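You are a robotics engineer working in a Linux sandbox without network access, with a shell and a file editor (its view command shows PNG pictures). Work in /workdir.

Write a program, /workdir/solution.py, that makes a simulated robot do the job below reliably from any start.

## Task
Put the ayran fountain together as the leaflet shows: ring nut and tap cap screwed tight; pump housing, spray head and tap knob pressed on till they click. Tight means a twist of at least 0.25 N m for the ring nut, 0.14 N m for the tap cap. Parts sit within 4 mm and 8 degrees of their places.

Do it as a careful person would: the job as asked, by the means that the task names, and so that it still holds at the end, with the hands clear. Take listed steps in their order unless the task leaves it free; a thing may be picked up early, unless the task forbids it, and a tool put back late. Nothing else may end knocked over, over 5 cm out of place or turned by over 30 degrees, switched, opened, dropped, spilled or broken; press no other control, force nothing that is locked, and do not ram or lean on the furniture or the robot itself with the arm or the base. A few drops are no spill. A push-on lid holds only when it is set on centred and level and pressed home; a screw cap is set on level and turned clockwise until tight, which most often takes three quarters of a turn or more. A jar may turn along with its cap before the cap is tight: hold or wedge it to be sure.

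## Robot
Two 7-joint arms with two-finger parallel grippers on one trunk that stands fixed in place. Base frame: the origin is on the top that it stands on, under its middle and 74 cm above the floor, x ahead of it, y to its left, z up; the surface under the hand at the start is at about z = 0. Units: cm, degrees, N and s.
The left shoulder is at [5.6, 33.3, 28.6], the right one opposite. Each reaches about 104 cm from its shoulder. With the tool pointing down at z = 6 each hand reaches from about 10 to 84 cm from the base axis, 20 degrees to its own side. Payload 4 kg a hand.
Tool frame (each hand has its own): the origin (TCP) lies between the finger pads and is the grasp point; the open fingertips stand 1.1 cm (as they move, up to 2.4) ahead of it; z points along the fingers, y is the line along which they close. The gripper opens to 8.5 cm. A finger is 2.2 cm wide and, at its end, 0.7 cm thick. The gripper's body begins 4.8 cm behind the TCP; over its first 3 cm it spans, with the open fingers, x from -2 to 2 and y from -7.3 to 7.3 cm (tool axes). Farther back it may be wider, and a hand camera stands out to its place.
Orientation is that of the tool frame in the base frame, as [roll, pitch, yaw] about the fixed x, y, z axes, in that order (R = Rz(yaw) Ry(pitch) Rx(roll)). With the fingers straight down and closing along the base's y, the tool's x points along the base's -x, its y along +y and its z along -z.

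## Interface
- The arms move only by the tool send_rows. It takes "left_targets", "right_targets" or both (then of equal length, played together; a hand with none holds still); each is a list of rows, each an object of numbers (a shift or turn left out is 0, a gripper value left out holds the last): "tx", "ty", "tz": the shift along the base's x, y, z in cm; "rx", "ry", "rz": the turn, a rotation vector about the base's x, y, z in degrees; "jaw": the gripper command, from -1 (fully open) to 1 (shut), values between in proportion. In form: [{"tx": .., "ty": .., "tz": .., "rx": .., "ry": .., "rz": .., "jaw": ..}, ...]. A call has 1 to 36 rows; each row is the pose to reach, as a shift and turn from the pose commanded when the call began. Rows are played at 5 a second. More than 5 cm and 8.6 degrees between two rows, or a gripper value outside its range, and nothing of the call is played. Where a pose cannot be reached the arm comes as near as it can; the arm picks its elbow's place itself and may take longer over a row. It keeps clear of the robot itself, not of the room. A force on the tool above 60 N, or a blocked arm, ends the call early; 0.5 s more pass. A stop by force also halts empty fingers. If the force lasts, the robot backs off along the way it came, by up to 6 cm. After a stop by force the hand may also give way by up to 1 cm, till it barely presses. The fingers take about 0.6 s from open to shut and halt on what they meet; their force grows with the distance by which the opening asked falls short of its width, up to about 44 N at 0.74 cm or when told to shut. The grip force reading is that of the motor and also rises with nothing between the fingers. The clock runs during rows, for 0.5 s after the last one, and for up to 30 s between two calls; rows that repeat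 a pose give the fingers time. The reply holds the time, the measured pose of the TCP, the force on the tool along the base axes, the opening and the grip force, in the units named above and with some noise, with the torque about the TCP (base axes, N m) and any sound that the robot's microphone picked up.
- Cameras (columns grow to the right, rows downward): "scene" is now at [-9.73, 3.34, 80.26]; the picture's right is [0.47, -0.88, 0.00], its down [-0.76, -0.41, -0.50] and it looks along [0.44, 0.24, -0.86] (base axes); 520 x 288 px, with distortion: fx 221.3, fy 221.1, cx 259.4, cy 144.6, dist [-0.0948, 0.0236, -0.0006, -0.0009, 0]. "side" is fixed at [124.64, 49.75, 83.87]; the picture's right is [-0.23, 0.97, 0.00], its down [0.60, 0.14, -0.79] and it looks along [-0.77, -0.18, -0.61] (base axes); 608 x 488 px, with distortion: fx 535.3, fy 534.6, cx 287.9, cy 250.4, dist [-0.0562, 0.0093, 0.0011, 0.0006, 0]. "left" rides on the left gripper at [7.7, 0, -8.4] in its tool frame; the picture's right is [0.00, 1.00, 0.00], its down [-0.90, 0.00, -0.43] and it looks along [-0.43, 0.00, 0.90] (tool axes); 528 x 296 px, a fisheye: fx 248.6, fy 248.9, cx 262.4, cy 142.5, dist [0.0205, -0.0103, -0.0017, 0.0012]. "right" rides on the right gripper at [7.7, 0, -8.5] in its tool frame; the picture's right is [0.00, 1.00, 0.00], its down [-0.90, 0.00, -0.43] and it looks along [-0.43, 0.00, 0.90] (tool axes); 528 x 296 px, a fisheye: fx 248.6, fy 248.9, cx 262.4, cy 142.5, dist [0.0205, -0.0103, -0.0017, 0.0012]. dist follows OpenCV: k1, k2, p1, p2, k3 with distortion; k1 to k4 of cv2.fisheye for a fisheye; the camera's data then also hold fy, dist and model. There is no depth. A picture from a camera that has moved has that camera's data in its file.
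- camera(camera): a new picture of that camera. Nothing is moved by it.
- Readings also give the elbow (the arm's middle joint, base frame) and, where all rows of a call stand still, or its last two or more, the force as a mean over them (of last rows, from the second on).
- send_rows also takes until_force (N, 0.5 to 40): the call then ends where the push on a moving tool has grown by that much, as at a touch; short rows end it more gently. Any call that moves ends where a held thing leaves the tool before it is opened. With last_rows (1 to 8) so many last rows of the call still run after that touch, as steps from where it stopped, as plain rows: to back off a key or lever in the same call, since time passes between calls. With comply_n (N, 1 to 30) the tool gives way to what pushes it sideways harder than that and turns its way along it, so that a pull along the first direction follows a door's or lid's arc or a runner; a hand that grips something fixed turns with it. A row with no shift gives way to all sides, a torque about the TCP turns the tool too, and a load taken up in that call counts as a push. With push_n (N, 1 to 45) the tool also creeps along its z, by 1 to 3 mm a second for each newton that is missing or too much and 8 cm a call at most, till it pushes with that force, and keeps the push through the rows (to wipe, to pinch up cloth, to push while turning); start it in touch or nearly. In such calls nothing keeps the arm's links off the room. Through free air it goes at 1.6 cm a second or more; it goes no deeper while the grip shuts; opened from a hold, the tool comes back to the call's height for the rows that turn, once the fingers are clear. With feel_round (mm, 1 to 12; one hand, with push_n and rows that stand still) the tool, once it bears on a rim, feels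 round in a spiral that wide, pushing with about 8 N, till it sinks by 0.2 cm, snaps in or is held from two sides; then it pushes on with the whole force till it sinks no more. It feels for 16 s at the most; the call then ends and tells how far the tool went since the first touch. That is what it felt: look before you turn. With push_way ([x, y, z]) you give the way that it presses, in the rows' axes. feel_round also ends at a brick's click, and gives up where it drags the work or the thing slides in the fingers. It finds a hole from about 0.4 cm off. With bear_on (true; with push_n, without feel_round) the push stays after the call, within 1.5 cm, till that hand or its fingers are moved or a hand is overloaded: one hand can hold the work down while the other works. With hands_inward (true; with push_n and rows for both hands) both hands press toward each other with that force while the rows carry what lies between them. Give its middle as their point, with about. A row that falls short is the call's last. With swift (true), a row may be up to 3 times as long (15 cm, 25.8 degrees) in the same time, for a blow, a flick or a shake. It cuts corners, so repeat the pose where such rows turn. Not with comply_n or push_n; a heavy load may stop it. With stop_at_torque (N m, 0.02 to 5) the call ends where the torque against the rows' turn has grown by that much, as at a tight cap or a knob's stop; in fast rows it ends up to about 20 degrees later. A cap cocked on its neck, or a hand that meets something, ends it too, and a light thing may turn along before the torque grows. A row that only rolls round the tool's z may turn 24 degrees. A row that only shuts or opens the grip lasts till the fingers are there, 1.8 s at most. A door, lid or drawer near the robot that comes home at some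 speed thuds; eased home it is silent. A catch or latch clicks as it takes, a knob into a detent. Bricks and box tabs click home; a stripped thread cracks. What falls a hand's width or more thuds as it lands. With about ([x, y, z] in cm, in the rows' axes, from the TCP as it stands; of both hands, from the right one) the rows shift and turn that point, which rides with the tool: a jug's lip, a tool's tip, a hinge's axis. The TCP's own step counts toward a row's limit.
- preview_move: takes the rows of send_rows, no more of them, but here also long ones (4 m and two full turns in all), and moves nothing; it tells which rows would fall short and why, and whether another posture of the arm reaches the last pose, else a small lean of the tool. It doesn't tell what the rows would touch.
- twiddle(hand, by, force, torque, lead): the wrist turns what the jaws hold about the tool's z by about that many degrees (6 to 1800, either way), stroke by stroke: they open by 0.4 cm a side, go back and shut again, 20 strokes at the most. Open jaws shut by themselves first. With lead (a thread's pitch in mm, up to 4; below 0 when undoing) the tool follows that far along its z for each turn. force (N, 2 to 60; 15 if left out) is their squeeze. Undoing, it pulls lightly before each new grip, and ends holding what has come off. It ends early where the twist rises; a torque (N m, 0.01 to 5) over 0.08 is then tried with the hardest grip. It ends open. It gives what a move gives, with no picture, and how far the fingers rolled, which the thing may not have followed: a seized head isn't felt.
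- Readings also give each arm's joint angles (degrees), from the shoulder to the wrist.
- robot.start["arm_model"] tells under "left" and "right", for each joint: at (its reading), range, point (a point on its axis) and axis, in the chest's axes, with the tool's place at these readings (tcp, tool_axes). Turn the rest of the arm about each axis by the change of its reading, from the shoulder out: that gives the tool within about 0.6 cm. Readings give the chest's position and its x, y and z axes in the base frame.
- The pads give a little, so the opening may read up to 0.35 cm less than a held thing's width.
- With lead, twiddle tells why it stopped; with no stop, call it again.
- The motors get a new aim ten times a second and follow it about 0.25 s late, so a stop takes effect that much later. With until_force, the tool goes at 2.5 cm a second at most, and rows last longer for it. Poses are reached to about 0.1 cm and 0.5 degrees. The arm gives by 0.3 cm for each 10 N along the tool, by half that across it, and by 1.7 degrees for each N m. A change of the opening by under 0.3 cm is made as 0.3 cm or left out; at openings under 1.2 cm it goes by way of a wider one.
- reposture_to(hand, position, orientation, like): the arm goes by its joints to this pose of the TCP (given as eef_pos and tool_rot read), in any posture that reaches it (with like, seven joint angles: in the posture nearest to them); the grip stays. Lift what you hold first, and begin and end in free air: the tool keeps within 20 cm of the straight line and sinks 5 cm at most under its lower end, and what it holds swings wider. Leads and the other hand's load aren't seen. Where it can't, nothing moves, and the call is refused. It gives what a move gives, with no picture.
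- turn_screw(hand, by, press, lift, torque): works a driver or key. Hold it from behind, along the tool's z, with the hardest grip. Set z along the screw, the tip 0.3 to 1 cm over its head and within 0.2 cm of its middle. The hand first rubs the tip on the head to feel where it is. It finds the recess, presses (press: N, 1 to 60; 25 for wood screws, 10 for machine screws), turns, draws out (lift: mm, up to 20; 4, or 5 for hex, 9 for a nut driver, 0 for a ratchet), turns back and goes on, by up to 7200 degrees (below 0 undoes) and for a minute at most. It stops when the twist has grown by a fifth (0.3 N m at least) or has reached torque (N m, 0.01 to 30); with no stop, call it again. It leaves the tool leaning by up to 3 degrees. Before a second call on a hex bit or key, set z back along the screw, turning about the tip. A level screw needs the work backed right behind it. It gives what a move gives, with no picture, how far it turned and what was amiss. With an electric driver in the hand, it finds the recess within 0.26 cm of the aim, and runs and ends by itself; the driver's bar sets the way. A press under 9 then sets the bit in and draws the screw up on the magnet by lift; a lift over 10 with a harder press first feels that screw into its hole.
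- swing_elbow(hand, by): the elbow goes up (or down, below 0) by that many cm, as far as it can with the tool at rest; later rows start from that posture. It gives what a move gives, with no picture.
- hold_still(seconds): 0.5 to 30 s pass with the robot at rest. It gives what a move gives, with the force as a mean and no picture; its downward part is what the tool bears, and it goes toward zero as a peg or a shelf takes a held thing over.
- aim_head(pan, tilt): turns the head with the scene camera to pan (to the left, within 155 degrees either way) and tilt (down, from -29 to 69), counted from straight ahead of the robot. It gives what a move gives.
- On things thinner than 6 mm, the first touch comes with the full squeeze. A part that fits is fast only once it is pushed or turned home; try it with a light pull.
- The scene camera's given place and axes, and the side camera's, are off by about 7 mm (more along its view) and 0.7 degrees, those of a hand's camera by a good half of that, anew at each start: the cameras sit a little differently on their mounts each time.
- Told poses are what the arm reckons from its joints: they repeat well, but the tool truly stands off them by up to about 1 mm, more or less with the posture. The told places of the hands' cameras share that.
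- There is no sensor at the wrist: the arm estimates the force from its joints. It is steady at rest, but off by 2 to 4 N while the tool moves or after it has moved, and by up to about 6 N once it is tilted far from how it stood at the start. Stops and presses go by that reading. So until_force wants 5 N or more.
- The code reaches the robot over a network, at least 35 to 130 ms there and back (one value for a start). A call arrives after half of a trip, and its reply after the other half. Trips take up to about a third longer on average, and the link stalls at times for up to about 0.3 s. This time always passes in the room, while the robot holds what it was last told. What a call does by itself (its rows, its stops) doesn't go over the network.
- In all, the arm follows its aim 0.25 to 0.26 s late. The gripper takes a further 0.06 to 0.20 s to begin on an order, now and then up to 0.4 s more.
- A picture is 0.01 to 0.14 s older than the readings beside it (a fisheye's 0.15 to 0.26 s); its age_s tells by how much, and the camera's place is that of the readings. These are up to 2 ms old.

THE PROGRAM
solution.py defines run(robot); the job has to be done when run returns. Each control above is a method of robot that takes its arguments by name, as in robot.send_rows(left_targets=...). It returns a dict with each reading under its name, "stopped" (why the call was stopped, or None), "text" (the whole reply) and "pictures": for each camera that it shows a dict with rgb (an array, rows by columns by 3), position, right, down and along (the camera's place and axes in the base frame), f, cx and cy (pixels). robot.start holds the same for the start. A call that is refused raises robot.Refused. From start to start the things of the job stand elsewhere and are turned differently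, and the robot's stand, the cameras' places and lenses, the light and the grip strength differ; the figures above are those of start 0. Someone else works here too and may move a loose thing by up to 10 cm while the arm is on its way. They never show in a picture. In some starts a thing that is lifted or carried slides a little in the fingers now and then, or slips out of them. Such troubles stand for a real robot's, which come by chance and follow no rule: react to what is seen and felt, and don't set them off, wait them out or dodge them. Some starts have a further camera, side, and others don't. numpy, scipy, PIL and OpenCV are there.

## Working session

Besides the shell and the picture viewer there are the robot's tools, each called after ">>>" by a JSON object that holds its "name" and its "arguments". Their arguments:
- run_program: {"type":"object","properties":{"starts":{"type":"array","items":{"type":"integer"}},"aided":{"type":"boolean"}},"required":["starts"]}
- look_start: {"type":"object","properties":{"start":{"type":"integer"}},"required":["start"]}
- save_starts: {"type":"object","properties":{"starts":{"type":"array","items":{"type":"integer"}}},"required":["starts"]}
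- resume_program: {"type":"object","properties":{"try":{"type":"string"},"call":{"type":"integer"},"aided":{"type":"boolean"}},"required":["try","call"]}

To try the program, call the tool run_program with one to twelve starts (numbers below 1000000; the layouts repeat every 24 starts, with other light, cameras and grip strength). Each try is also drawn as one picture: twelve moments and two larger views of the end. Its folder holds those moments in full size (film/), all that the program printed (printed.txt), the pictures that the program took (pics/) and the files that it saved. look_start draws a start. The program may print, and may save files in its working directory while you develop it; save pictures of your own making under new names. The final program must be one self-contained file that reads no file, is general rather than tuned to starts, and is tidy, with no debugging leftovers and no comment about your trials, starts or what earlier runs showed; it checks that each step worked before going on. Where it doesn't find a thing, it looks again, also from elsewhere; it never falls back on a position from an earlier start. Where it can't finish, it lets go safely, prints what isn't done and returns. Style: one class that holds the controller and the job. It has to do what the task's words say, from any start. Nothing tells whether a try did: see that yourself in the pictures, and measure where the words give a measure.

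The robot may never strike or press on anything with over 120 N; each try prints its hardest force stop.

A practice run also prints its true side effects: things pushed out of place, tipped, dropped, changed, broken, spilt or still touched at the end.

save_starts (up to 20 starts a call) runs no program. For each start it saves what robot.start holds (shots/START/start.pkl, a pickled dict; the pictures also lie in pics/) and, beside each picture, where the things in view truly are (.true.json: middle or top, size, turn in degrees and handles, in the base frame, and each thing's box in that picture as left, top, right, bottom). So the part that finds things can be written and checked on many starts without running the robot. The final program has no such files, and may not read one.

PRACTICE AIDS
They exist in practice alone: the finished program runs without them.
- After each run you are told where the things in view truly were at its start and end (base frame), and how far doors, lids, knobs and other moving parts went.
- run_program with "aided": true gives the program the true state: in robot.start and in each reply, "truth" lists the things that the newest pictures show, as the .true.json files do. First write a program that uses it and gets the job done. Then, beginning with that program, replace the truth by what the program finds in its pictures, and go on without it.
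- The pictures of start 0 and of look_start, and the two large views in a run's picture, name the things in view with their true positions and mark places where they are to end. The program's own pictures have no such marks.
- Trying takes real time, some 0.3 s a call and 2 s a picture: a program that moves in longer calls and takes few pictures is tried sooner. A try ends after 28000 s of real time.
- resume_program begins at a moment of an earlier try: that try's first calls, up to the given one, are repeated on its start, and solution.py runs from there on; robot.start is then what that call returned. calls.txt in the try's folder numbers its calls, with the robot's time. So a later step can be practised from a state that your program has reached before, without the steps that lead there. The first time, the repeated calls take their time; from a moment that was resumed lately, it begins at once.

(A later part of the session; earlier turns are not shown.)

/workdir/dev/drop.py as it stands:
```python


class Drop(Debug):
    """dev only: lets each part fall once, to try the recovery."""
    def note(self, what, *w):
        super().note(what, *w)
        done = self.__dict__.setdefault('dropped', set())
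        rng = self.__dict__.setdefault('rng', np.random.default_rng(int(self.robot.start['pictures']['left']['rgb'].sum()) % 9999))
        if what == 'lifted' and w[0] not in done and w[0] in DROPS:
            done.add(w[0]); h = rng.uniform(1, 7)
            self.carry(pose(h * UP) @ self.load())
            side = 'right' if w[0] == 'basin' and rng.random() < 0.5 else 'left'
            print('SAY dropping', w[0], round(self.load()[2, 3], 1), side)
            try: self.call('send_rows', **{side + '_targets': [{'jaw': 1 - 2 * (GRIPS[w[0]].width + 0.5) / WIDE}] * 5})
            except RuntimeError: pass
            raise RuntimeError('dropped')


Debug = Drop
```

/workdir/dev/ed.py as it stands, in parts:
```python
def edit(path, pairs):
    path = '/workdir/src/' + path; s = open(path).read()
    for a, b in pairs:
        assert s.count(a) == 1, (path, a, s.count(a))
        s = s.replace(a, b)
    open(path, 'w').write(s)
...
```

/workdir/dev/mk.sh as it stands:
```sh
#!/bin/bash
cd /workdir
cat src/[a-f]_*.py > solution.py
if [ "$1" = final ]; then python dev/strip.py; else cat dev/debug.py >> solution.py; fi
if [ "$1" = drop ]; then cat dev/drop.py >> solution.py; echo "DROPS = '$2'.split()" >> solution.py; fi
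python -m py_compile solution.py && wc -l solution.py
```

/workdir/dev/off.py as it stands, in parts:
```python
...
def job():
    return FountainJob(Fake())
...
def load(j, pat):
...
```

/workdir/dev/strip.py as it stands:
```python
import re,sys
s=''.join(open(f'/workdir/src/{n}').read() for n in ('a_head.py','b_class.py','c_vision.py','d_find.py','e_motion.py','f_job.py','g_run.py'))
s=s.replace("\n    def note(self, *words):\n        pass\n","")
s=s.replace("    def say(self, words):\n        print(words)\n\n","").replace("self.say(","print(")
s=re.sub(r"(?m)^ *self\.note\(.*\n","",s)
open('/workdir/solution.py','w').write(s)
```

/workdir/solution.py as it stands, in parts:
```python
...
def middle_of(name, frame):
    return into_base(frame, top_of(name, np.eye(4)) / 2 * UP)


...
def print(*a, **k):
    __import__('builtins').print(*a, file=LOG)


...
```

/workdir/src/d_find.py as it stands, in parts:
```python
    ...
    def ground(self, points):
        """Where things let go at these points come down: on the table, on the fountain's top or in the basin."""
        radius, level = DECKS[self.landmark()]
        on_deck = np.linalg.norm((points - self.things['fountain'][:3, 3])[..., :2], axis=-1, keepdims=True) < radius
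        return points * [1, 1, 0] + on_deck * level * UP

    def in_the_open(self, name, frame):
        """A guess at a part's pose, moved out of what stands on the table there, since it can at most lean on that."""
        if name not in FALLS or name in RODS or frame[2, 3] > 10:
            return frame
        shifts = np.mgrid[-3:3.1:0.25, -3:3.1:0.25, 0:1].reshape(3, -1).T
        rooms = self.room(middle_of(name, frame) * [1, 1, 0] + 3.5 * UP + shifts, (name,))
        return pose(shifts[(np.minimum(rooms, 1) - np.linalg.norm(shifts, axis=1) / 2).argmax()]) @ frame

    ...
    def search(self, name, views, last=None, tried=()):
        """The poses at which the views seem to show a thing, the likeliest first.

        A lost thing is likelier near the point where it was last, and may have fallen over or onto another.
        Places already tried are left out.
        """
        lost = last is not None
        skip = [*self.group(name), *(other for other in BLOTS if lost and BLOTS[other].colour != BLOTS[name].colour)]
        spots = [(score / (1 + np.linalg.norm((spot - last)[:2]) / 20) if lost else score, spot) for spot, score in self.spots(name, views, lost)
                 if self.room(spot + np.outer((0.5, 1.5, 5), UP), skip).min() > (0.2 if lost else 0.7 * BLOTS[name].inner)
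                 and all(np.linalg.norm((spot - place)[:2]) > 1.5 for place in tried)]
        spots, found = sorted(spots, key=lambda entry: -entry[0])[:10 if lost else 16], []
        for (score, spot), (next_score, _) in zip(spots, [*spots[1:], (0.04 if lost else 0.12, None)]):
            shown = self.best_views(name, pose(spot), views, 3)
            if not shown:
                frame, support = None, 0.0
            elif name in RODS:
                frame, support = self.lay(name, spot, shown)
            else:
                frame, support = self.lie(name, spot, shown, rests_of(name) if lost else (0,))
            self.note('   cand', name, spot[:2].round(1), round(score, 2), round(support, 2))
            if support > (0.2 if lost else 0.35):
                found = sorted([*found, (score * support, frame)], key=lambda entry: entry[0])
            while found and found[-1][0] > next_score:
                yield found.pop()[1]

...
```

```bash
cd /workdir && cat dev/state.py; ls runs/064_start366/p03[4-6]*
```

```text
# state.py RUN/pNNN "parts to do": appends a saved state to the debug build, for resume_program
import sys, glob, pickle
d=pickle.load(open(glob.glob(f'/workdir/runs/{sys.argv[1]}*.pkl')[0],'rb'))
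open('/workdir/solution.py','a').write(f"\nSTATE = {pickle.dumps({k:d[k] for k in ('things','mount','table','placed','held','homes')})!r}\nDO = {sys.argv[2].split()!r}\n")
runs/064_start366/p034_gasket.pkl
runs/064_start366/p035_gasket.pkl
runs/064_start366/p036_gasket.pkl
```

```bash
cd /workdir && dev/mk.sh && python dev/state.py 064_start366/p035 "gasket" && tail -c 60 solution.py
```

```text
1610 solution.py
00\x00\x00\x00\x00\x00\xb0\xbc\x94t\x94bu.'
DO = ['gasket']
```

>>> {"name": "resume_program", "arguments": {"try": "064_start366", "call": 119, "aided": true}}

```text
start 366: the program ran to its end; ended at 938 s after 454 calls; force stops 0; side effects: none; picture: runs/065_start366/film.png
truly, at the start (base frame, cm): ayran fountain middle [30.9, 2.8, 9.4], turned 90.0 degrees; drip tray middle [39.5, 20.7, 1.1], turned 88.0 degrees; drip grid middle [40.4, 37.0, 1.0], turned 95.0 degrees; basin gasket middle [29.6, 23.6, 0.4], turned 81.0 degrees; copper basin middle [29.1, -24.4, 3.0], turned 84.0 degrees; impeller middle [22.1, 41.9, 0.9], turned 115.0 degrees; riser tube middle [6.3, 13.6, 5.8], turned 79.0 degrees; froth dish middle [17.6, 30.5, 1.7], turned 83.0 degrees; tap piston middle [7.3, 19.2, 4.6], turned 79.0 degrees; ring nut middle [29.5, 32.9, 0.8], turned 82.0 degrees; pump housing middle [21.6, 49.9, 2.6], turned 93.0 degrees; spray head middle [6.1, 41.9, 1.4], turned 116.0 degrees; tap cap middle [41.3, 49.7, 0.8], turned 80.0 degrees; tap knob middle [35.5, 55.3, 1.2], turned 72.0 degrees
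truly, at the end (base frame, cm): ayran fountain middle [30.9, 2.8, 9.4], turned 90.0 degrees; drip tray middle [41.1, 2.8, 2.3], turned 90.0 degrees; drip grid middle [41.1, 2.8, 3.6], turned 90.0 degrees; basin gasket middle [25.2, 12.6, 2.9], turned 10.0 degrees; copper basin middle [29.1, -24.4, 3.0], turned 84.0 degrees; impeller middle [22.1, 41.9, 0.9], turned 115.0 degrees; riser tube middle [6.3, 13.6, 5.8], turned 79.0 degrees; froth dish middle [17.6, 30.5, 1.7], turned 83.0 degrees; tap piston middle [7.3, 19.2, 4.6], turned 79.0 degrees; ring nut middle [29.5, 32.9, 0.8], turned 82.0 degrees; pump housing middle [21.6, 49.9, 2.6], turned 93.0 degrees; spray head middle [6.1, 41.9, 1.4], turned 116.0 degrees; tap cap middle [41.3, 49.7, 0.8], turned 80.0 degrees; tap knob middle [35.5, 55.3, 1.2], turned 72.0 degrees
```

```bash
cd /workdir; grep -v "travel" runs/065_start366/log.txt | cut -c1-200 | head -40
```

```text
[0] ==== gasket t=206.8
[2] sighted fountain p1 sup 0.86 shift [0.02 0.01] err [-0.03  0.04  0.  ] yaw -0.2
[10]   > left hand out of reach, approached as far as the arm can: row 1
[38]       lie [(0, 0.4, 0.33, 1)]
[38]    cand gasket [24.8 10.8] 0.12 0.33
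[56]       lie [(0, 0.4, 0.33, 1)]
[56]    cand gasket [24.8 10.8] 0.09 0.33
[57] SAY gasket: the gasket is nowhere to be seen | widths 8.53 8.53 hand [  30.   -14.1   36.  -179.8    0.1    0.3] true (array([25.2, 12.6, -0.9]), -80.0, 79)
[59] ==== gasket t=313.4
[61] sighted fountain p20 sup 0.86 shift [0.01 0.02] err [-0.04  0.04  0.  ] yaw -0.0
[68]   > left hand out of reach, approached as far as the arm can: row 1
[96]       lie [(0, 0.4, 0.32, 0)]
[96]    cand gasket [24.8 10.8] 0.09 0.32
[114]       lie [(0, 0.4, 0.32, 0)]
[114]    cand gasket [24.8 10.8] 0.07 0.32
[115] SAY gasket: the gasket is nowhere to be seen | widths 8.53 8.53 hand [  30.1  -14.1   36.  -180.2   -0.    -0.3] true (array([25.2, 12.6, -0.9]), -80.0, 79)
[115] ==== gasket t=399.7
[117] sighted fountain p38 sup 0.86 shift [ 0.01 -0.01] err [-0.04  0.02  0.  ] yaw 0.0
[124]   > left hand out of reach, approached as far as the arm can: row 1
[152]       lie [(0, 0.4, 0.33, 2)]
[152]    cand gasket [24.8 10.8] 0.09 0.33
[170]       lie [(0, 0.4, 0.33, 2)]
[170]    cand gasket [24.8 10.8] 0.07 0.33
[171] SAY gasket: the gasket is nowhere to be seen | widths 8.53 8.53 hand [  30.   -14.    35.9 -180.2    0.2    0.1] true (array([25.2, 12.6, -0.9]), -80.0, 79)
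[173] ==== gasket t=493.1
[175] sighted fountain p56 sup 0.86 shift [ 0.02 -0.02] err [-0.04  0.    0.  ] yaw -0.1
[182]   > left hand out of reach, approached as far as the arm can: row 1
[210]       lie [(0, 0.4, 0.32, -1)]
[210]    cand gasket [24.8 10.8] 0.09 0.32
[228]       lie [(0, 0.4, 0.32, -1)]
[228]    cand gasket [24.8 10.8] 0.07 0.32
[229] SAY gasket: the gasket is nowhere to be seen | widths 8.53 8.53 hand [  30.   -14.    36.  -180.1   -0.    -0.1] true (array([25.2, 12.6, -0.9]), -80.0, 79)
[229] ==== gasket t=580.9
[231] sighted fountain p74 sup 0.87 shift [ 0.   -0.02] err [-0.05  0.01  0.  ] yaw -0.1
[265]       lie [(0, 0.4, 0.33, 0)]
[265]    cand gasket [24.8 10.8] 0.09 0.33
[283]       lie [(0, 0.4, 0.33, 0)]
[283]    cand gasket [24.8 10.8] 0.07 0.33
[284] SAY gasket: the gasket is nowhere to be seen | widths 8.53 8.53 hand [  30.   -14.    36.  -180.     0.2   -0.1] true (array([25.2, 12.6, -0.9]), -80.0, 79)
[284] ==== gasket t=667.6
```

```bash
cd /workdir && python - <<'E'
import sys; sys.path.insert(0,'dev')
from ed import edit
edit('d_find.py',[("(0.04 if lost else 0.12, None)","(0.02 if lost else 0.12, None)")])
E
cat > tmp/s366.py <<'E'
import sys; sys.path.insert(0,'/workdir/dev')
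from off import *
j=job(); V=[v for k in range(21,31) for v in load(j,f'065_start366/p{k:03d}_')]
p=V[0].d; j.things=dict(p['things']); j.table=p['table']; j.placed=p['placed']; j.homes=p['homes']; j.hindmost=j.homes[:,0].min()
last=j.ground(middle_of('gasket',j.things.get('gasket',j.things['fountain'])))
for g in islice(j.search('gasket',V,last),3): print('yields',g[:3,3].round(1),'->',j.in_the_open('gasket',g)[:3,3].round(1))
E
export OMP_NUM_THREADS=1; python tmp/s366.py & (cd dev && python dry.py 12 | tail -2); wait; cp -r src tmp/src_v13; dev/mk.sh final; diff tmp/solution_063.py solution.py
```

```text
yields [25.6 11.2  0. ] -> [25.6 12.7  0. ]
The fountain is put together.
  time 554 calls 256 cpu 9 views 8 6
1475 solution.py
66c66
< TURNS = {'fountain': (360, 3), 'basin': (360, 4), 'block': (180, 6), 'tray': (180, 6), 'grid': (180, 6)}
---
> TURNS = {'fountain': (360, 2), 'basin': (360, 1.5), 'block': (180, 6), 'tray': (180, 6), 'grid': (180, 6)}
351a352,356
> def winding(arm, side):
>     """About what yaw these joint angles give a hand, counted on through whole turns."""
>     return -SIDES[side] * (arm[..., 0] + arm[..., 6]) - 180
> 
> 
354d358
<     arm = joints(hand, side) if arm is None else arm
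356c360
<     wound = -SIDES[side] * (arm[0] + arm[6]) - 180
---
>     wound = winding(joints(hand, side) if arm is None else np.array(arm), side)
584a589,596
>     def in_the_open(self, name, frame):
>         """A guess at a part's pose, moved out of what stands on the table there, since it can at most lean on that."""
>         if name not in FALLS or name in RODS or frame[2, 3] > 10:
>             return frame
>         shifts = np.mgrid[-3:3.1:0.25, -3:3.1:0.25, 0:1].reshape(3, -1).T
>         rooms = self.room(middle_of(name, frame) * [1, 1, 0] + 3.5 * UP + shifts, (name,))
>         return pose(shifts[(np.minimum(rooms, 1) - np.linalg.norm(shifts, axis=1) / 2).argmax()]) @ frame
> 
727c739
<         for (score, spot), (next_score, _) in zip(spots, [*spots[1:], (0.04 if lost else 0.12, None)]):
---
>         for (score, spot), (next_score, _) in zip(spots, [*spots[1:], (0.02 if lost else 0.12, None)]):
858a871,875
>     def brink(self, frames):
>         """How near poses are to the table's edges, which may lie just beyond the things that stood on it; 0 well inside."""
>         (x, y), low, high = frames[:, :2, 3].T, self.homes.min(0), self.homes.max(0)
>         return (np.maximum([x - high[0] + 10, y - high[1] + 5, low[1] - y], 0) ** 2).sum(0) / 100
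> 
860c877
<         """Takes a hand to a pose by the shortest way that keeps well clear of everything."""
---
>         """Takes a hand to a pose by the shortest way that keeps well clear of everything, and its load over the table."""
864c881
<         for leave, arrive, bulge in product((0, 4, 9, 15, 22, 30), (0, 4, 9, 15, 22, 30), (-0.1, 0, 0.35)):
---
>         for leave, arrive, bulge in product((0, 4, 9, 15, 22, 30), (0, 4, 9, 15, 22, 30), (-0.1, 0, 0.35) + (-0.2,) * bool(self.held)):
869c886,887
<             ways.append((len(hands) + 3 * far * np.maximum(height - np.array(lows), 0).sum(), hands, legs))
---
>             risk = 2 * self.brink(hands @ self.held.grasp).sum() if self.held else 0
>             ways.append((len(hands) + risk + 3 * far * np.maximum(height - np.array(lows), 0).sum(), hands, legs))
958c976,979
<         worths = np.array([self.in_sight(outlook, name, into_base(frame, skin(name)) + UP / 2).mean() for outlook in outlooks])
---
>         points = into_base(frame, skin(name)) + UP / 2
>         rooms = self.room(points, self.group(name))
>         points = points[rooms >= min(np.median(rooms), 0)]
>         worths = np.array([self.in_sight(outlook, name, points).mean() for outlook in outlooks])
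967c988
<         before, rests = dict(self.things), rests_of(name)
---
>         before, rests, guess = dict(self.things), rests_of(name), self.in_the_open(name, guess)
976c997
<             frame, support = self.lie(name, spot, views, {*rests, *range(20, min(rests[-1] + 61, 180), 20)}, True)
---
>             frame, support = self.lie(name, spot, views, {*rests, *range(20, min(rests[-1] + 81, 180), 20)}, True)
1206c1227
<             later = aim / 15 + np.linalg.norm(places[:, :2, 3] - lying[:2, 3], axis=1) / 100 + ramp(places[:, 0, 3], 35, 50)
---
>             later = aim / 15 + np.linalg.norm(places[:, :2, 3] - lying[:2, 3], axis=1) / 15 + self.brink(places)
1217a1239,1240
>             wound = [winding(joints(frames @ hold, 'left'), 'left') for frames in (lying @ turn, places)]
>             later = later + abs(wound[1] - wound[0]) / 80
1275a1299,1301
>             if plan and name in TURNS and self.things[name][:3, 2] @ plan[-1][:3, 2] < -0.9:  # on end, its two faces look alike
>                 middle = middle_of(name, self.things[name])
>                 self.things[name] = pose(middle, 180) @ pose(-middle) @ self.things[name]
```

>>> {"name": "run_program", "arguments": {"starts": [372,373,374,375,376,377,378,379,380,381,382,383], "aided": false}}

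```text
start 372: the program ran to its end; ended at 1099 s after 412 calls; force stops 0; side effects: none; picture: runs/066_start372/film.png
truly, at the start (base frame, cm): ayran fountain middle [30.7, 29.7, 9.4], turned 92.0 degrees; drip tray middle [49.9, 42.9, 1.1], turned 83.0 degrees; drip grid middle [48.0, 58.9, 1.0], turned 96.0 degrees; basin gasket middle [39.0, 44.5, 0.4], turned 90.0 degrees; copper basin middle [34.9, -3.1, 3.0], turned 61.0 degrees; impeller middle [40.1, 62.9, 0.9], turned 109.0 degrees; riser tube middle [26.5, 45.7, 5.8], turned 79.0 degrees; froth dish middle [25.9, 63.7, 1.7], turned 90.0 degrees; tap piston middle [27.5, 51.2, 4.6], turned 79.0 degrees; ring nut middle [37.1, 53.0, 0.8], turned 106.0 degrees; pump housing middle [38.4, 73.4, 2.6], turned 75.0 degrees; spray head middle [26.8, 73.1, 1.4], turned 92.0 degrees; tap cap middle [47.4, 69.7, 0.8], turned 78.0 degrees; tap knob middle [47.1, 75.8, 1.2], turned 71.0 degrees; leaflet middle [4.6, 66.8, 13.3], turned 107.0 degrees; drying block middle [27.0, 48.5, 1.4], turned 79.0 degrees
truly, at the end (base frame, cm): ayran fountain middle [30.7, 29.8, 9.4], turned 93.0 degrees; drip tray middle [41.0, 30.4, 2.3], turned 93.0 degrees; drip grid middle [41.1, 30.4, 3.6], turned 93.0 degrees; basin gasket middle [26.3, 29.6, 13.9], turned 116.0 degrees; copper basin middle [29.0, 29.6, 17.3], turned 93.0 degrees; impeller middle [26.3, 29.6, 17.8], turned 48.0 degrees; riser tube middle [26.2, 29.6, 24.6], turned 62.0 degrees; froth dish middle [26.3, 29.5, 25.1], turned 33.0 degrees; tap piston middle [41.0, 30.3, 19.0], turned 49.0 degrees; ring nut middle [26.3, 29.6, 15.5], turned 50.0 degrees; pump housing middle [26.3, 29.6, 18.9], turned 15.0 degrees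; spray head middle [26.2, 29.6, 30.0], turned 22.0 degrees; tap cap middle [41.0, 30.2, 19.7], turned 4.0 degrees; tap knob middle [41.0, 30.3, 23.1], turned 29.0 degrees; drying block middle [27.0, 48.5, 1.4], turned 79.0 degrees
The fountain is put together.

start 373: the program ran to its end; ended at 1067 s after 413 calls; force stops 0; side effects: none; picture: runs/066_start373/film.png
truly, at the start (base frame, cm): ayran fountain middle [29.3, 26.2, 9.4], turned 76.0 degrees; drip tray middle [49.5, 45.4, 1.1], turned 84.0 degrees; drip grid middle [49.1, 58.2, 1.0], turned 91.0 degrees; basin gasket middle [39.0, 44.5, 0.4], turned 90.0 degrees; copper basin middle [39.9, -4.8, 3.0], turned 93.0 degrees; impeller middle [40.5, 60.2, 0.9], turned 112.0 degrees; riser tube middle [28.2, 46.3, 5.8], turned 121.0 degrees; froth dish middle [28.4, 62.6, 1.7], turned 78.0 degrees; tap piston middle [25.3, 51.1, 4.6], turned 121.0 degrees; ring nut middle [40.4, 52.3, 0.8], turned 87.0 degrees; pump housing middle [35.6, 73.2, 2.6], turned 114.0 degrees; spray head middle [24.9, 74.9, 1.4], turned 72.0 degrees; tap cap middle [47.9, 69.8, 0.8], turned 73.0 degrees; tap knob middle [48.4, 76.6, 1.2], turned 114.0 degrees; drying block middle [26.7, 48.7, 1.4], turned 121.0 degrees; leaflet middle [7.4, 67.3, 13.3], turned 94.0 degrees
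truly, at the end (base frame, cm): ayran fountain middle [29.3, 26.2, 9.4], turned 76.0 degrees; drip tray middle [39.3, 23.8, 2.3], turned 77.0 degrees; drip grid middle [39.2, 23.9, 3.6], turned 77.0 degrees; basin gasket middle [25.0, 27.2, 13.9], turned 63.0 degrees; copper basin middle [27.6, 26.6, 17.3], turned 76.0 degrees; impeller middle [25.0, 27.3, 17.8], turned 67.0 degrees; riser tube middle [24.9, 27.3, 24.6], turned 61.0 degrees; froth dish middle [24.9, 27.3, 25.1], turned 4.0 degrees; tap piston middle [39.3, 23.7, 19.0], turned 61.0 degrees; ring nut middle [25.0, 27.2, 15.5], turned 29.0 degrees; pump housing middle [25.0, 27.2, 18.9], turned 51.0 degrees; spray head middle [24.9, 27.3, 30.0], turned 17.0 degrees; tap cap middle [39.3, 23.7, 19.7], turned 3.0 degrees; tap knob middle [39.3, 23.7, 23.1], turned 58.0 degrees; drying block middle [26.7, 48.7, 1.4], turned 121.0 degrees
The fountain is put together.

start 374: the program ran to its end; ended at 534 s after 254 calls; force stops 0; side effects: none; picture: runs/066_start374/film.png
truly, at the start (base frame, cm): ayran fountain middle [31.4, 26.8, 9.4], turned 91.0 degrees; drip tray middle [48.5, 44.2, 1.1], turned 82.0 degrees; drip grid middle [50.8, 57.9, 1.0], turned 78.0 degrees; basin gasket middle [36.9, 43.1, 0.4], turned 93.0 degrees; copper basin middle [27.5, 0.1, 3.0], turned 83.0 degrees; impeller middle [37.9, 63.5, 0.9], turned 116.0 degrees; riser tube middle [26.5, 44.5, 5.8], turned 91.0 degrees; froth dish middle [28.6, 59.9, 1.7], turned 99.0 degrees; tap piston middle [26.4, 50.1, 4.6], turned 91.0 degrees; ring nut middle [39.4, 52.8, 0.8], turned 114.0 degrees; pump housing middle [39.1, 74.4, 2.6], turned 116.0 degrees; spray head middle [26.7, 72.2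, 1.4], turned 84.0 degrees; tap cap middle [50.0, 66.4, 0.8], turned 102.0 degrees; tap knob middle [38.5, 81.1, 1.2], turned 71.0 degrees; drying block middle [26.5, 47.3, 1.4], turned 91.0 degrees
truly, at the end (base frame, cm): ayran fountain middle [31.4, 26.8, 9.4], turned 91.0 degrees; drip tray middle [47.3, 27.7, 2.2], turned 91.0 degrees; drip grid middle [50.8, 57.9, 1.0], turned 78.0 degrees; basin gasket middle [36.9, 43.1, 0.4], turned 93.0 degrees; copper basin middle [27.5, 0.1, 3.0], turned 83.0 degrees; impeller middle [37.9, 63.5, 0.9], turned 116.0 degrees; riser tube middle [26.5, 44.5, 5.8], turned 91.0 degrees; froth dish middle [28.6, 59.9, 1.7], turned 99.0 degrees; tap piston middle [26.4, 50.1, 4.6], turned 91.0 degrees; ring nut middle [39.4, 52.8, 0.8], turned 114.0 degrees; pump housing middle [39.1, 74.4, 2.6], turned 116.0 degrees; spray head middle [26.7, 72.2, 1.4], turned 84.0 degrees; tap cap middle [50.0, 66.4, 0.8], turned 102.0 degrees; tap knob middle [38.5, 81.1, 1.2], turned 71.0 degrees; drying block middle [26.5, 47.3, 1.4], turned 91.0 degrees
tray: it slipped out of the fingers
tray: the fingers did not close on it
tray: the fingers did not close on it
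tray: the fingers did not close on it
tray: the fingers did not close on it
tray: the fingers did not close on it
tray: the fingers did not close on it
tray: the fingers did not close on it
Not done: tray, grid, gasket, basin, nut, impeller, housing, riser, dish, head, piston, cap, knob

start 375: the program ran to its end; ended at 1095 s after 424 calls; force stops 0; side effects: none; picture: runs/066_start375/film.png
truly, at the start (base frame, cm): ayran fountain middle [31.0, 23.2, 9.4], turned 91.0 degrees; drip tray middle [49.6, 43.3, 1.1], turned 101.0 degrees; drip grid middle [50.5, 60.8, 1.0], turned 76.0 degrees; basin gasket middle [37.4, 39.9, 0.4], turned 99.0 degrees; copper basin middle [25.0, -3.3, 3.0], turned 100.0 degrees; impeller middle [38.3, 61.2, 0.9], turned 81.0 degrees; riser tube middle [25.7, 44.8, 5.8], turned 122.0 degrees; froth dish middle [26.7, 61.7, 1.7], turned 79.0 degrees; tap piston middle [22.8, 49.5, 4.6], turned 122.0 degrees; ring nut middle [39.9, 54.0, 0.8], turned 83.0 degrees; pump housing middle [40.1, 70.5, 2.6], turned 81.0 degrees; spray head middle [28.6, 76.3, 1.4], turned 60.0 degrees; tap cap middle [47.7, 69.9, 0.8], turned 84.0 degrees; tap knob middle [40.3, 79.4, 1.2], turned 97.0 degrees; leaflet middle [0.8, 63.6, 13.3], turned 96.0 degrees; drying block middle [24.3, 47.2, 1.4], turned 122.0 degrees
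truly, at the end (base frame, cm): ayran fountain middle [31.1, 23.2, 9.4], turned 91.0 degrees; drip tray middle [41.4, 23.2, 2.8], turned 91.0 degrees; drip grid middle [41.5, 23.3, 4.0], turned 89.0 degrees; basin gasket middle [26.6, 23.0, 13.9], turned 133.0 degrees; copper basin middle [29.2, 23.1, 17.3], turned 92.0 degrees; impeller middle [26.6, 23.1, 17.8], turned 14.0 degrees; riser tube middle [26.6, 23.1, 24.6], turned 134.0 degrees; froth dish middle [26.6, 23.1, 25.1], turned -7.0 degrees; tap piston middle [41.3, 23.5, 19.0], turned 122.0 degrees; ring nut middle [26.6, 23.1, 15.5], turned -8.0 degrees; pump housing middle [26.6, 23.1, 18.9], turned 7.0 degrees; spray head middle [26.6, 23.1, 30.0], turned -39.0 degrees; tap cap middle [41.3, 23.5, 19.7], turned 79.0 degrees; tap knob middle [41.4, 23.5, 23.1], turned 24.0 degrees; drying block middle [24.3, 47.2, 1.4], turned 122.0 degrees
basin: the fingers met something on their way to it
The fountain is put together.

start 376: the program ran to its end; ended at 1033 s after 395 calls; force stops 0; side effects: none; picture: runs/066_start376/film.png
truly, at the start (base frame, cm): ayran fountain middle [32.6, 24.8, 9.4], turned 89.0 degrees; drip tray middle [49.3, 43.6, 1.1], turned 98.0 degrees; drip grid middle [46.4, 57.0, 1.0], turned 80.0 degrees; basin gasket middle [38.7, 41.8, 0.4], turned 89.0 degrees; copper basin middle [30.6, -3.3, 3.0], turned 75.0 degrees; impeller middle [42.1, 65.2, 0.9], turned 102.0 degrees; riser tube middle [28.6, 47.1, 5.8], turned 103.0 degrees; froth dish middle [28.5, 63.3, 1.7], turned 90.0 degrees; tap piston middle [27.3, 52.5, 4.6], turned 103.0 degrees; ring nut middle [38.1, 53.3, 0.8], turned 90.0 degrees; pump housing middle [40.1, 75.6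, 2.6], turned 71.0 degrees; spray head middle [32.7, 77.5, 1.4], turned 82.0 degrees; tap cap middle [52.6, 68.3, 0.8], turned 77.0 degrees; tap knob middle [47.8, 78.7, 1.2], turned 87.0 degrees; drying block middle [28.0, 49.8, 1.4], turned 103.0 degrees; leaflet middle [9.9, 68.6, 13.3], turned 88.0 degrees
truly, at the end (base frame, cm): ayran fountain middle [32.6, 24.8, 9.4], turned 89.0 degrees; drip tray middle [43.0, 24.7, 2.3], turned 90.0 degrees; drip grid middle [43.0, 24.8, 3.6], turned 90.0 degrees; basin gasket middle [28.2, 24.9, 13.9], turned 73.0 degrees; copper basin middle [30.9, 24.8, 17.3], turned 89.0 degrees; impeller middle [28.1, 24.8, 17.8], turned 45.0 degrees; riser tube middle [28.1, 24.9, 24.6], turned 43.0 degrees; froth dish middle [28.1, 24.9, 25.1], turned 30.0 degrees; tap piston middle [43.0, 24.7, 19.0], turned 44.0 degrees; ring nut middle [28.1, 24.9, 15.5], turned 31.0 degrees; pump housing middle [28.1, 24.9, 18.9], turned 10.0 degrees; spray head middle [28.1, 24.9, 30.0], turned 14.0 degrees; tap cap middle [43.0, 24.7, 19.7], turned 16.0 degrees; tap knob middle [43.0, 24.7, 23.1], turned 25.0 degrees; drying block middle [28.0, 49.8, 1.4], turned 103.0 degrees
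The fountain is put together.

start 377: the program ran to its end; ended at 1012 s after 394 calls; force stops 0; side effects: none; picture: runs/066_start377/film.png
truly, at the start (base frame, cm): ayran fountain middle [38.6, 24.7, 9.4], turned 89.0 degrees; drip tray middle [50.2, 47.0, 1.1], turned 91.0 degrees; drip grid middle [50.8, 60.1, 1.0], turned 91.0 degrees; basin gasket middle [37.7, 44.5, 0.4], turned 78.0 degrees; copper basin middle [32.0, -1.8, 3.0], turned 81.0 degrees; impeller middle [38.5, 62.4, 0.9], turned 83.0 degrees; riser tube middle [26.3, 44.8, 5.8], turned 116.0 degrees; froth dish middle [28.5, 61.8, 1.7], turned 85.0 degrees; tap piston middle [23.9, 49.8, 4.6], turned 116.0 degrees; ring nut middle [39.5, 55.5, 0.8], turned 84.0 degrees; pump housing middle [38.9, 71.2, 2.6], turned 75.0 degrees; spray head middle [30.0, 77.4, 1.4], turned 111.0 degrees; tap cap middle [52.4, 68.3, 0.8], turned 110.0 degrees; tap knob middle [49.8, 73.9, 1.2], turned 105.0 degrees; drying block middle [25.1, 47.3, 1.4], turned 116.0 degrees
truly, at the end (base frame, cm): ayran fountain middle [38.6, 24.7, 9.4], turned 89.0 degrees; drip tray middle [49.0, 24.4, 2.3], turned 88.0 degrees; drip grid middle [48.9, 24.4, 3.6], turned 88.0 degrees; basin gasket middle [34.2, 24.8, 13.9], turned 67.0 degrees; copper basin middle [36.9, 24.7, 17.3], turned 89.0 degrees; impeller middle [34.2, 24.7, 17.8], turned 25.0 degrees; riser tube middle [34.2, 24.8, 24.6], turned 90.0 degrees; froth dish middle [34.2, 24.8, 25.1], turned 13.0 degrees; tap piston middle [49.0, 24.4, 19.0], turned 59.0 degrees; ring nut middle [34.1, 24.8, 15.5], turned -2.0 degrees; pump housing middle [34.1, 24.8, 18.9], turned 14.0 degrees; spray head middle [34.2, 24.8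, 30.0], turned 26.0 degrees; tap cap middle [49.0, 24.4, 19.7], turned 14.0 degrees; tap knob middle [49.0, 24.3, 23.1], turned 51.0 degrees
The fountain is put together.

start 378: the program ran to its end; ended at 1010 s after 386 calls; force stops 0; side effects: none; picture: runs/066_start378/film.png
truly, at the start (base frame, cm): ayran fountain middle [36.2, 25.3, 9.4], turned 97.0 degrees; drip tray middle [49.4, 44.2, 1.1], turned 83.0 degrees; drip grid middle [49.0, 58.3, 1.0], turned 102.0 degrees; basin gasket middle [40.0, 47.6, 0.4], turned 111.0 degrees; copper basin middle [33.4, -6.0, 3.0], turned 74.0 degrees; impeller middle [38.3, 65.0, 0.9], turned 64.0 degrees; riser tube middle [31.2, 44.0, 5.8], turned 96.0 degrees; froth dish middle [29.3, 60.7, 1.7], turned 87.0 degrees; tap piston middle [30.6, 49.5, 4.6], turned 96.0 degrees; ring nut middle [39.8, 56.0, 0.8], turned 89.0 degrees; pump housing middle [40.5, 74.0, 2.6], turned 99.0 degrees; spray head middle [31.7, 75.4, 1.4], turned 60.0 degrees; tap cap middle [51.1, 67.1, 0.8], turned 107.0 degrees; tap knob middle [50.4, 73.4, 1.2], turned 96.0 degrees; drying block middle [30.9, 46.7, 1.4], turned 96.0 degrees
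truly, at the end (base frame, cm): ayran fountain middle [36.2, 25.3, 9.4], turned 97.0 degrees; drip tray middle [46.4, 26.5, 2.3], turned 97.0 degrees; drip grid middle [46.3, 26.6, 3.6], turned 97.0 degrees; basin gasket middle [31.8, 24.7, 13.9], turned 60.0 degrees; copper basin middle [34.5, 25.1, 17.3], turned 97.0 degrees; impeller middle [31.8, 24.7, 17.8], turned -7.0 degrees; riser tube middle [31.8, 24.8, 24.6], turned 22.0 degrees; froth dish middle [31.8, 24.8, 25.1], turned 22.0 degrees; tap piston middle [46.5, 26.7, 19.0], turned 53.0 degrees; ring nut middle [31.8, 24.8, 15.5], turned 32.0 degrees; pump housing middle [31.8, 24.8, 18.9], turned 26.0 degrees; spray head middle [31.8, 24.8, 30.0], turned -23.0 degrees; tap cap middle [46.5, 26.7, 19.7], turned 44.0 degrees; tap knob middle [46.5, 26.7, 23.1], turned 44.0 degrees; drying block middle [30.9, 46.7, 1.4], turned 96.0 degrees
The fountain is put together.

start 379: the program ran to its end; ended at 1479 s after 598 calls; force stops 0; side effects: none; picture: runs/066_start379/film.png
truly, at the start (base frame, cm): ayran fountain middle [32.9, 26.3, 9.4], turned 77.0 degrees; drip tray middle [49.7, 46.1, 1.1], turned 82.0 degrees; drip grid middle [49.3, 56.8, 1.0], turned 92.0 degrees; basin gasket middle [40.1, 44.9, 0.4], turned 108.0 degrees; copper basin middle [38.5, -2.6, 3.0], turned 90.0 degrees; impeller middle [38.7, 62.0, 0.9], turned 93.0 degrees; riser tube middle [27.9, 43.6, 5.8], turned 76.0 degrees; froth dish middle [26.4, 64.1, 1.7], turned 89.0 degrees; tap piston middle [29.3, 49.0, 4.6], turned 76.0 degrees; ring nut middle [38.2, 54.0, 0.8], turned 77.0 degrees; pump housing middle [35.9, 71.2, 2.6], turned 101.0 degrees; spray head middle [23.5, 73.9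, 1.4], turned 102.0 degrees; tap cap middle [47.0, 67.6, 0.8], turned 79.0 degrees; tap knob middle [50.8, 74.6, 1.2], turned 113.0 degrees; leaflet middle [7.1, 68.0, 13.3], turned 85.0 degrees; drying block middle [28.6, 46.3, 1.4], turned 76.0 degrees
truly, at the end (base frame, cm): ayran fountain middle [32.9, 26.4, 9.4], turned 77.0 degrees; drip tray middle [43.0, 24.1, 2.3], turned 77.0 degrees; drip grid middle [43.0, 24.0, 3.6], turned 78.0 degrees; basin gasket middle [28.6, 27.4, 13.9], turned -4.0 degrees; copper basin middle [31.3, 26.8, 17.3], turned 77.0 degrees; impeller middle [28.6, 27.3, 17.8], turned 35.0 degrees; riser tube middle [28.6, 27.4, 24.6], turned -69.0 degrees; froth dish middle [28.6, 27.4, 25.1], turned 20.0 degrees; tap piston middle [43.1, 24.1, 19.0], turned 17.0 degrees; ring nut middle [28.6, 27.4, 15.5], turned 7.0 degrees; pump housing middle [28.6, 27.4, 18.9], turned -87.0 degrees; spray head middle [28.6, 27.4, 30.0], turned 60.0 degrees; tap cap middle [43.1, 24.1, 19.7], turned 28.0 degrees; tap knob middle [43.1, 24.1, 23.1], turned 59.0 degrees; drying block middle [28.6, 46.3, 1.4], turned 76.0 degrees
gasket: it slipped out of the fingers
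housing: it would not go on
housing: it slipped out of the fingers
riser: it slipped out of the fingers
The fountain is put together.

start 380: the program ran to its end; ended at 1029 s after 394 calls; force stops 0; side effects: none; picture: runs/066_start380/film.png
truly, at the start (base frame, cm): ayran fountain middle [32.6, 25.5, 9.4], turned 79.0 degrees; drip tray middle [47.7, 45.1, 1.1], turned 76.0 degrees; drip grid middle [49.6, 56.6, 1.0], turned 73.0 degrees; basin gasket middle [34.4, 42.5, 0.4], turned 97.0 degrees; copper basin middle [32.4, -5.4, 3.0], turned 68.0 degrees; impeller middle [37.9, 64.2, 0.9], turned 101.0 degrees; riser tube middle [23.8, 43.1, 5.8], turned 109.0 degrees; froth dish middle [28.2, 59.0, 1.7], turned 97.0 degrees; tap piston middle [22.0, 48.4, 4.6], turned 109.0 degrees; ring nut middle [38.1, 55.8, 0.8], turned 85.0 degrees; pump housing middle [31.7, 71.8, 2.6], turned 97.0 degrees; spray head middle [23.5, 72.1, 1.4], turned 97.0 degrees; tap cap middle [48.0, 67.8, 0.8], turned 110.0 degrees; tap knob middle [45.2, 74.6, 1.2], turned 114.0 degrees; drying block middle [22.9, 45.8, 1.4], turned 109.0 degrees
truly, at the end (base frame, cm): ayran fountain middle [32.6, 25.5, 9.4], turned 79.0 degrees; drip tray middle [42.6, 23.5, 2.3], turned 79.0 degrees; drip grid middle [42.6, 23.6, 3.6], turned 79.0 degrees; basin gasket middle [28.2, 26.3, 13.9], turned -35.0 degrees; copper basin middle [30.8, 25.9, 17.3], turned 79.0 degrees; impeller middle [28.2, 26.3, 17.8], turned 35.0 degrees; riser tube middle [28.1, 26.3, 24.6], turned 64.0 degrees; froth dish middle [28.1, 26.3, 25.1], turned 43.0 degrees; ring nut middle [28.2, 26.3, 15.5], turned 26.0 degrees; pump housing middle [28.2, 26.3, 18.9], turned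 26.0 degrees; spray head middle [28.1, 26.3, 30.0], turned 42.0 degrees; tap cap middle [42.7, 23.6, 19.7], turned 43.0 degrees; tap knob middle [42.6, 23.6, 23.1], turned 57.0 degrees; drying block middle [22.9, 45.8, 1.4], turned 109.0 degrees
The fountain is put together.

start 381: the program ran to its end; ended at 990 s after 377 calls; force stops 0; side effects: none; picture: runs/066_start381/film.png
truly, at the start (base frame, cm): ayran fountain middle [35.6, 27.2, 9.4], turned 100.0 degrees; drip tray middle [47.0, 47.1, 1.1], turned 89.0 degrees; drip grid middle [51.8, 58.4, 1.0], turned 90.0 degrees; basin gasket middle [38.6, 44.2, 0.4], turned 87.0 degrees; copper basin middle [32.0, -3.9, 3.0], turned 98.0 degrees; impeller middle [43.1, 66.5, 0.9], turned 96.0 degrees; riser tube middle [27.3, 47.2, 5.8], turned 76.0 degrees; froth dish middle [29.1, 63.1, 1.7], turned 89.0 degrees; tap piston middle [28.6, 52.7, 4.6], turned 76.0 degrees; ring nut middle [37.6, 53.0, 0.8], turned 91.0 degrees; pump housing middle [32.1, 73.3, 2.6], turned 87.0 degrees; spray head middle [24.3, 74.8, 1.4], turned 97.0 degrees; tap cap middle [45.1, 60.8, 0.8], turned 88.0 degrees; tap knob middle [43.4, 75.0, 1.2], turned 129.0 degrees; drying block middle [27.9, 49.9, 1.4], turned 76.0 degrees
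truly, at the end (base frame, cm): ayran fountain middle [35.6, 27.2, 9.4], turned 100.0 degrees; drip tray middle [45.7, 29.0, 2.3], turned 100.0 degrees; drip grid middle [45.6, 28.9, 3.6], turned 100.0 degrees; basin gasket middle [31.2, 26.4, 13.9], turned 17.0 degrees; copper basin middle [33.7, 26.9, 17.3], turned 100.0 degrees; impeller middle [31.2, 26.4, 17.8], turned -6.0 degrees; riser tube middle [31.1, 26.5, 24.6], turned -4.0 degrees; froth dish middle [31.2, 26.4, 25.1], turned 12.0 degrees; tap piston middle [45.6, 29.0, 19.0], turned 26.0 degrees; ring nut middle [31.2, 26.4, 15.5], turned 38.0 degrees; pump housing middle [31.2, 26.4, 18.9], turned 15.0 degrees; spray head middle [31.1, 26.5, 30.0], turned 36.0 degrees; tap cap middle [45.6, 29.0, 19.7], turned 56.0 degrees; tap knob middle [45.6, 29.0, 23.1], turned 78.0 degrees; drying block middle [27.9, 49.9, 1.4], turned 76.0 degrees
The fountain is put together.

start 382: the program ran to its end; ended at 1071 s after 399 calls; force stops 0; side effects: none; picture: runs/066_start382/film.png
truly, at the start (base frame, cm): ayran fountain middle [31.4, 26.4, 9.4], turned 80.0 degrees; drip tray middle [47.7, 44.4, 1.1], turned 88.0 degrees; drip grid middle [49.1, 60.1, 1.0], turned 69.0 degrees; basin gasket middle [38.2, 44.6, 0.4], turned 99.0 degrees; copper basin middle [32.6, -5.6, 3.0], turned 69.0 degrees; impeller middle [39.2, 63.6, 0.9], turned 104.0 degrees; riser tube middle [29.5, 46.8, 5.8], turned 112.0 degrees; froth dish middle [24.8, 62.8, 1.7], turned 86.0 degrees; tap piston middle [27.4, 52.0, 4.6], turned 112.0 degrees; ring nut middle [39.3, 54.8, 0.8], turned 73.0 degrees; pump housing middle [38.7, 72.5, 2.6], turned 84.0 degrees; spray head middle [24.6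, 74.0, 1.4], turned 85.0 degrees; tap cap middle [45.9, 69.9, 0.8], turned 79.0 degrees; tap knob middle [40.3, 80.6, 1.2], turned 77.0 degrees; leaflet middle [8.1, 62.4, 13.3], turned 90.0 degrees; drying block middle [28.5, 49.4, 1.4], turned 112.0 degrees
truly, at the end (base frame, cm): ayran fountain middle [31.4, 26.4, 9.4], turned 79.0 degrees; drip tray middle [41.5, 24.4, 2.3], turned 80.0 degrees; drip grid middle [41.5, 24.4, 3.6], turned 80.0 degrees; basin gasket middle [27.0, 27.2, 13.9], turned 45.0 degrees; copper basin middle [29.6, 26.7, 17.3], turned 79.0 degrees; impeller middle [26.9, 27.1, 17.8], turned 35.0 degrees; riser tube middle [27.0, 27.2, 24.6], turned 49.0 degrees; froth dish middle [27.0, 27.2, 25.1], turned 34.0 degrees; tap piston middle [41.5, 24.5, 19.0], turned 66.0 degrees; ring nut middle [27.0, 27.2, 15.5], turned 5.0 degrees; pump housing middle [27.0, 27.2, 18.9], turned 29.0 degrees; spray head middle [27.0, 27.2, 30.0], turned 40.0 degrees; tap cap middle [41.5, 24.5, 19.7], turned 35.0 degrees; tap knob middle [41.6, 24.5, 23.1], turned 18.0 degrees; drying block middle [28.4, 49.4, 1.4], turned 112.0 degrees
The fountain is put together.

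start 383: the program ran to its end; ended at 957 s after 365 calls; force stops 0; side effects: none; picture: runs/066_start383/film.png
truly, at the start (base frame, cm): ayran fountain middle [35.7, 27.5, 9.4], turned 91.0 degrees; drip tray middle [48.8, 46.0, 1.1], turned 92.0 degrees; drip grid middle [50.4, 57.3, 1.0], turned 100.0 degrees; basin gasket middle [40.8, 43.3, 0.4], turned 97.0 degrees; copper basin middle [36.1, -2.2, 3.0], turned 80.0 degrees; impeller middle [41.2, 64.7, 0.9], turned 79.0 degrees; riser tube middle [31.4, 41.8, 5.8], turned 93.0 degrees; froth dish middle [27.8, 60.6, 1.7], turned 76.0 degrees; tap piston middle [31.1, 47.4, 4.6], turned 93.0 degrees; ring nut middle [40.7, 53.9, 0.8], turned 81.0 degrees; pump housing middle [39.4, 76.0, 2.6], turned 109.0 degrees; spray head middle [27.9, 77.4, 1.4], turned 71.0 degrees; tap cap middle [47.6, 69.3, 0.8], turned 56.0 degrees; tap knob middle [50.0, 75.9, 1.2], turned 112.0 degrees; drying block middle [31.3, 44.6, 1.4], turned 93.0 degrees
truly, at the end (base frame, cm): ayran fountain middle [35.7, 27.5, 9.4], turned 91.0 degrees; drip tray middle [46.0, 27.7, 2.3], turned 91.0 degrees; drip grid middle [46.0, 27.7, 3.6], turned 91.0 degrees; basin gasket middle [31.2, 27.4, 13.9], turned 66.0 degrees; copper basin middle [33.9, 27.5, 17.3], turned 91.0 degrees; impeller middle [31.2, 27.5, 17.8], turned 18.0 degrees; riser tube middle [31.2, 27.5, 24.6], turned 46.0 degrees; froth dish middle [31.2, 27.5, 25.1], turned 24.0 degrees; tap piston middle [46.0, 27.8, 19.0], turned 31.0 degrees; ring nut middle [31.2, 27.4, 15.5], turned 17.0 degrees; pump housing middle [31.2, 27.4, 18.9], turned 42.0 degrees; spray head middle [31.2, 27.5, 30.0], turned 15.0 degrees; tap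 cap middle [46.0, 27.8, 19.7], turned -4.0 degrees; tap knob middle [46.0, 27.8, 23.1], turned 50.0 degrees; drying block middle [31.3, 44.7, 1.4], turned 93.0 degrees
The fountain is put together.
```

```bash
cd /workdir; ls; ls runs | tail -15; wc -l src/* solution.py
```

```text
__pycache__
dev
pics
runs
shots
solution.py
src
start0
tmp
064_start366
064_start368
065_start366
066_start372
066_start373
066_start374
066_start375
066_start376
066_start377
066_start378
066_start379
066_start380
066_start381
066_start382
066_start383
   400 src/a_head.py
    19 src/b_class.py
   137 src/c_vision.py
   246 src/d_find.py
   127 src/e_motion.py
   571 src/f_job.py
     4 src/g_run.py
  1475 solution.py
  2979 total
```

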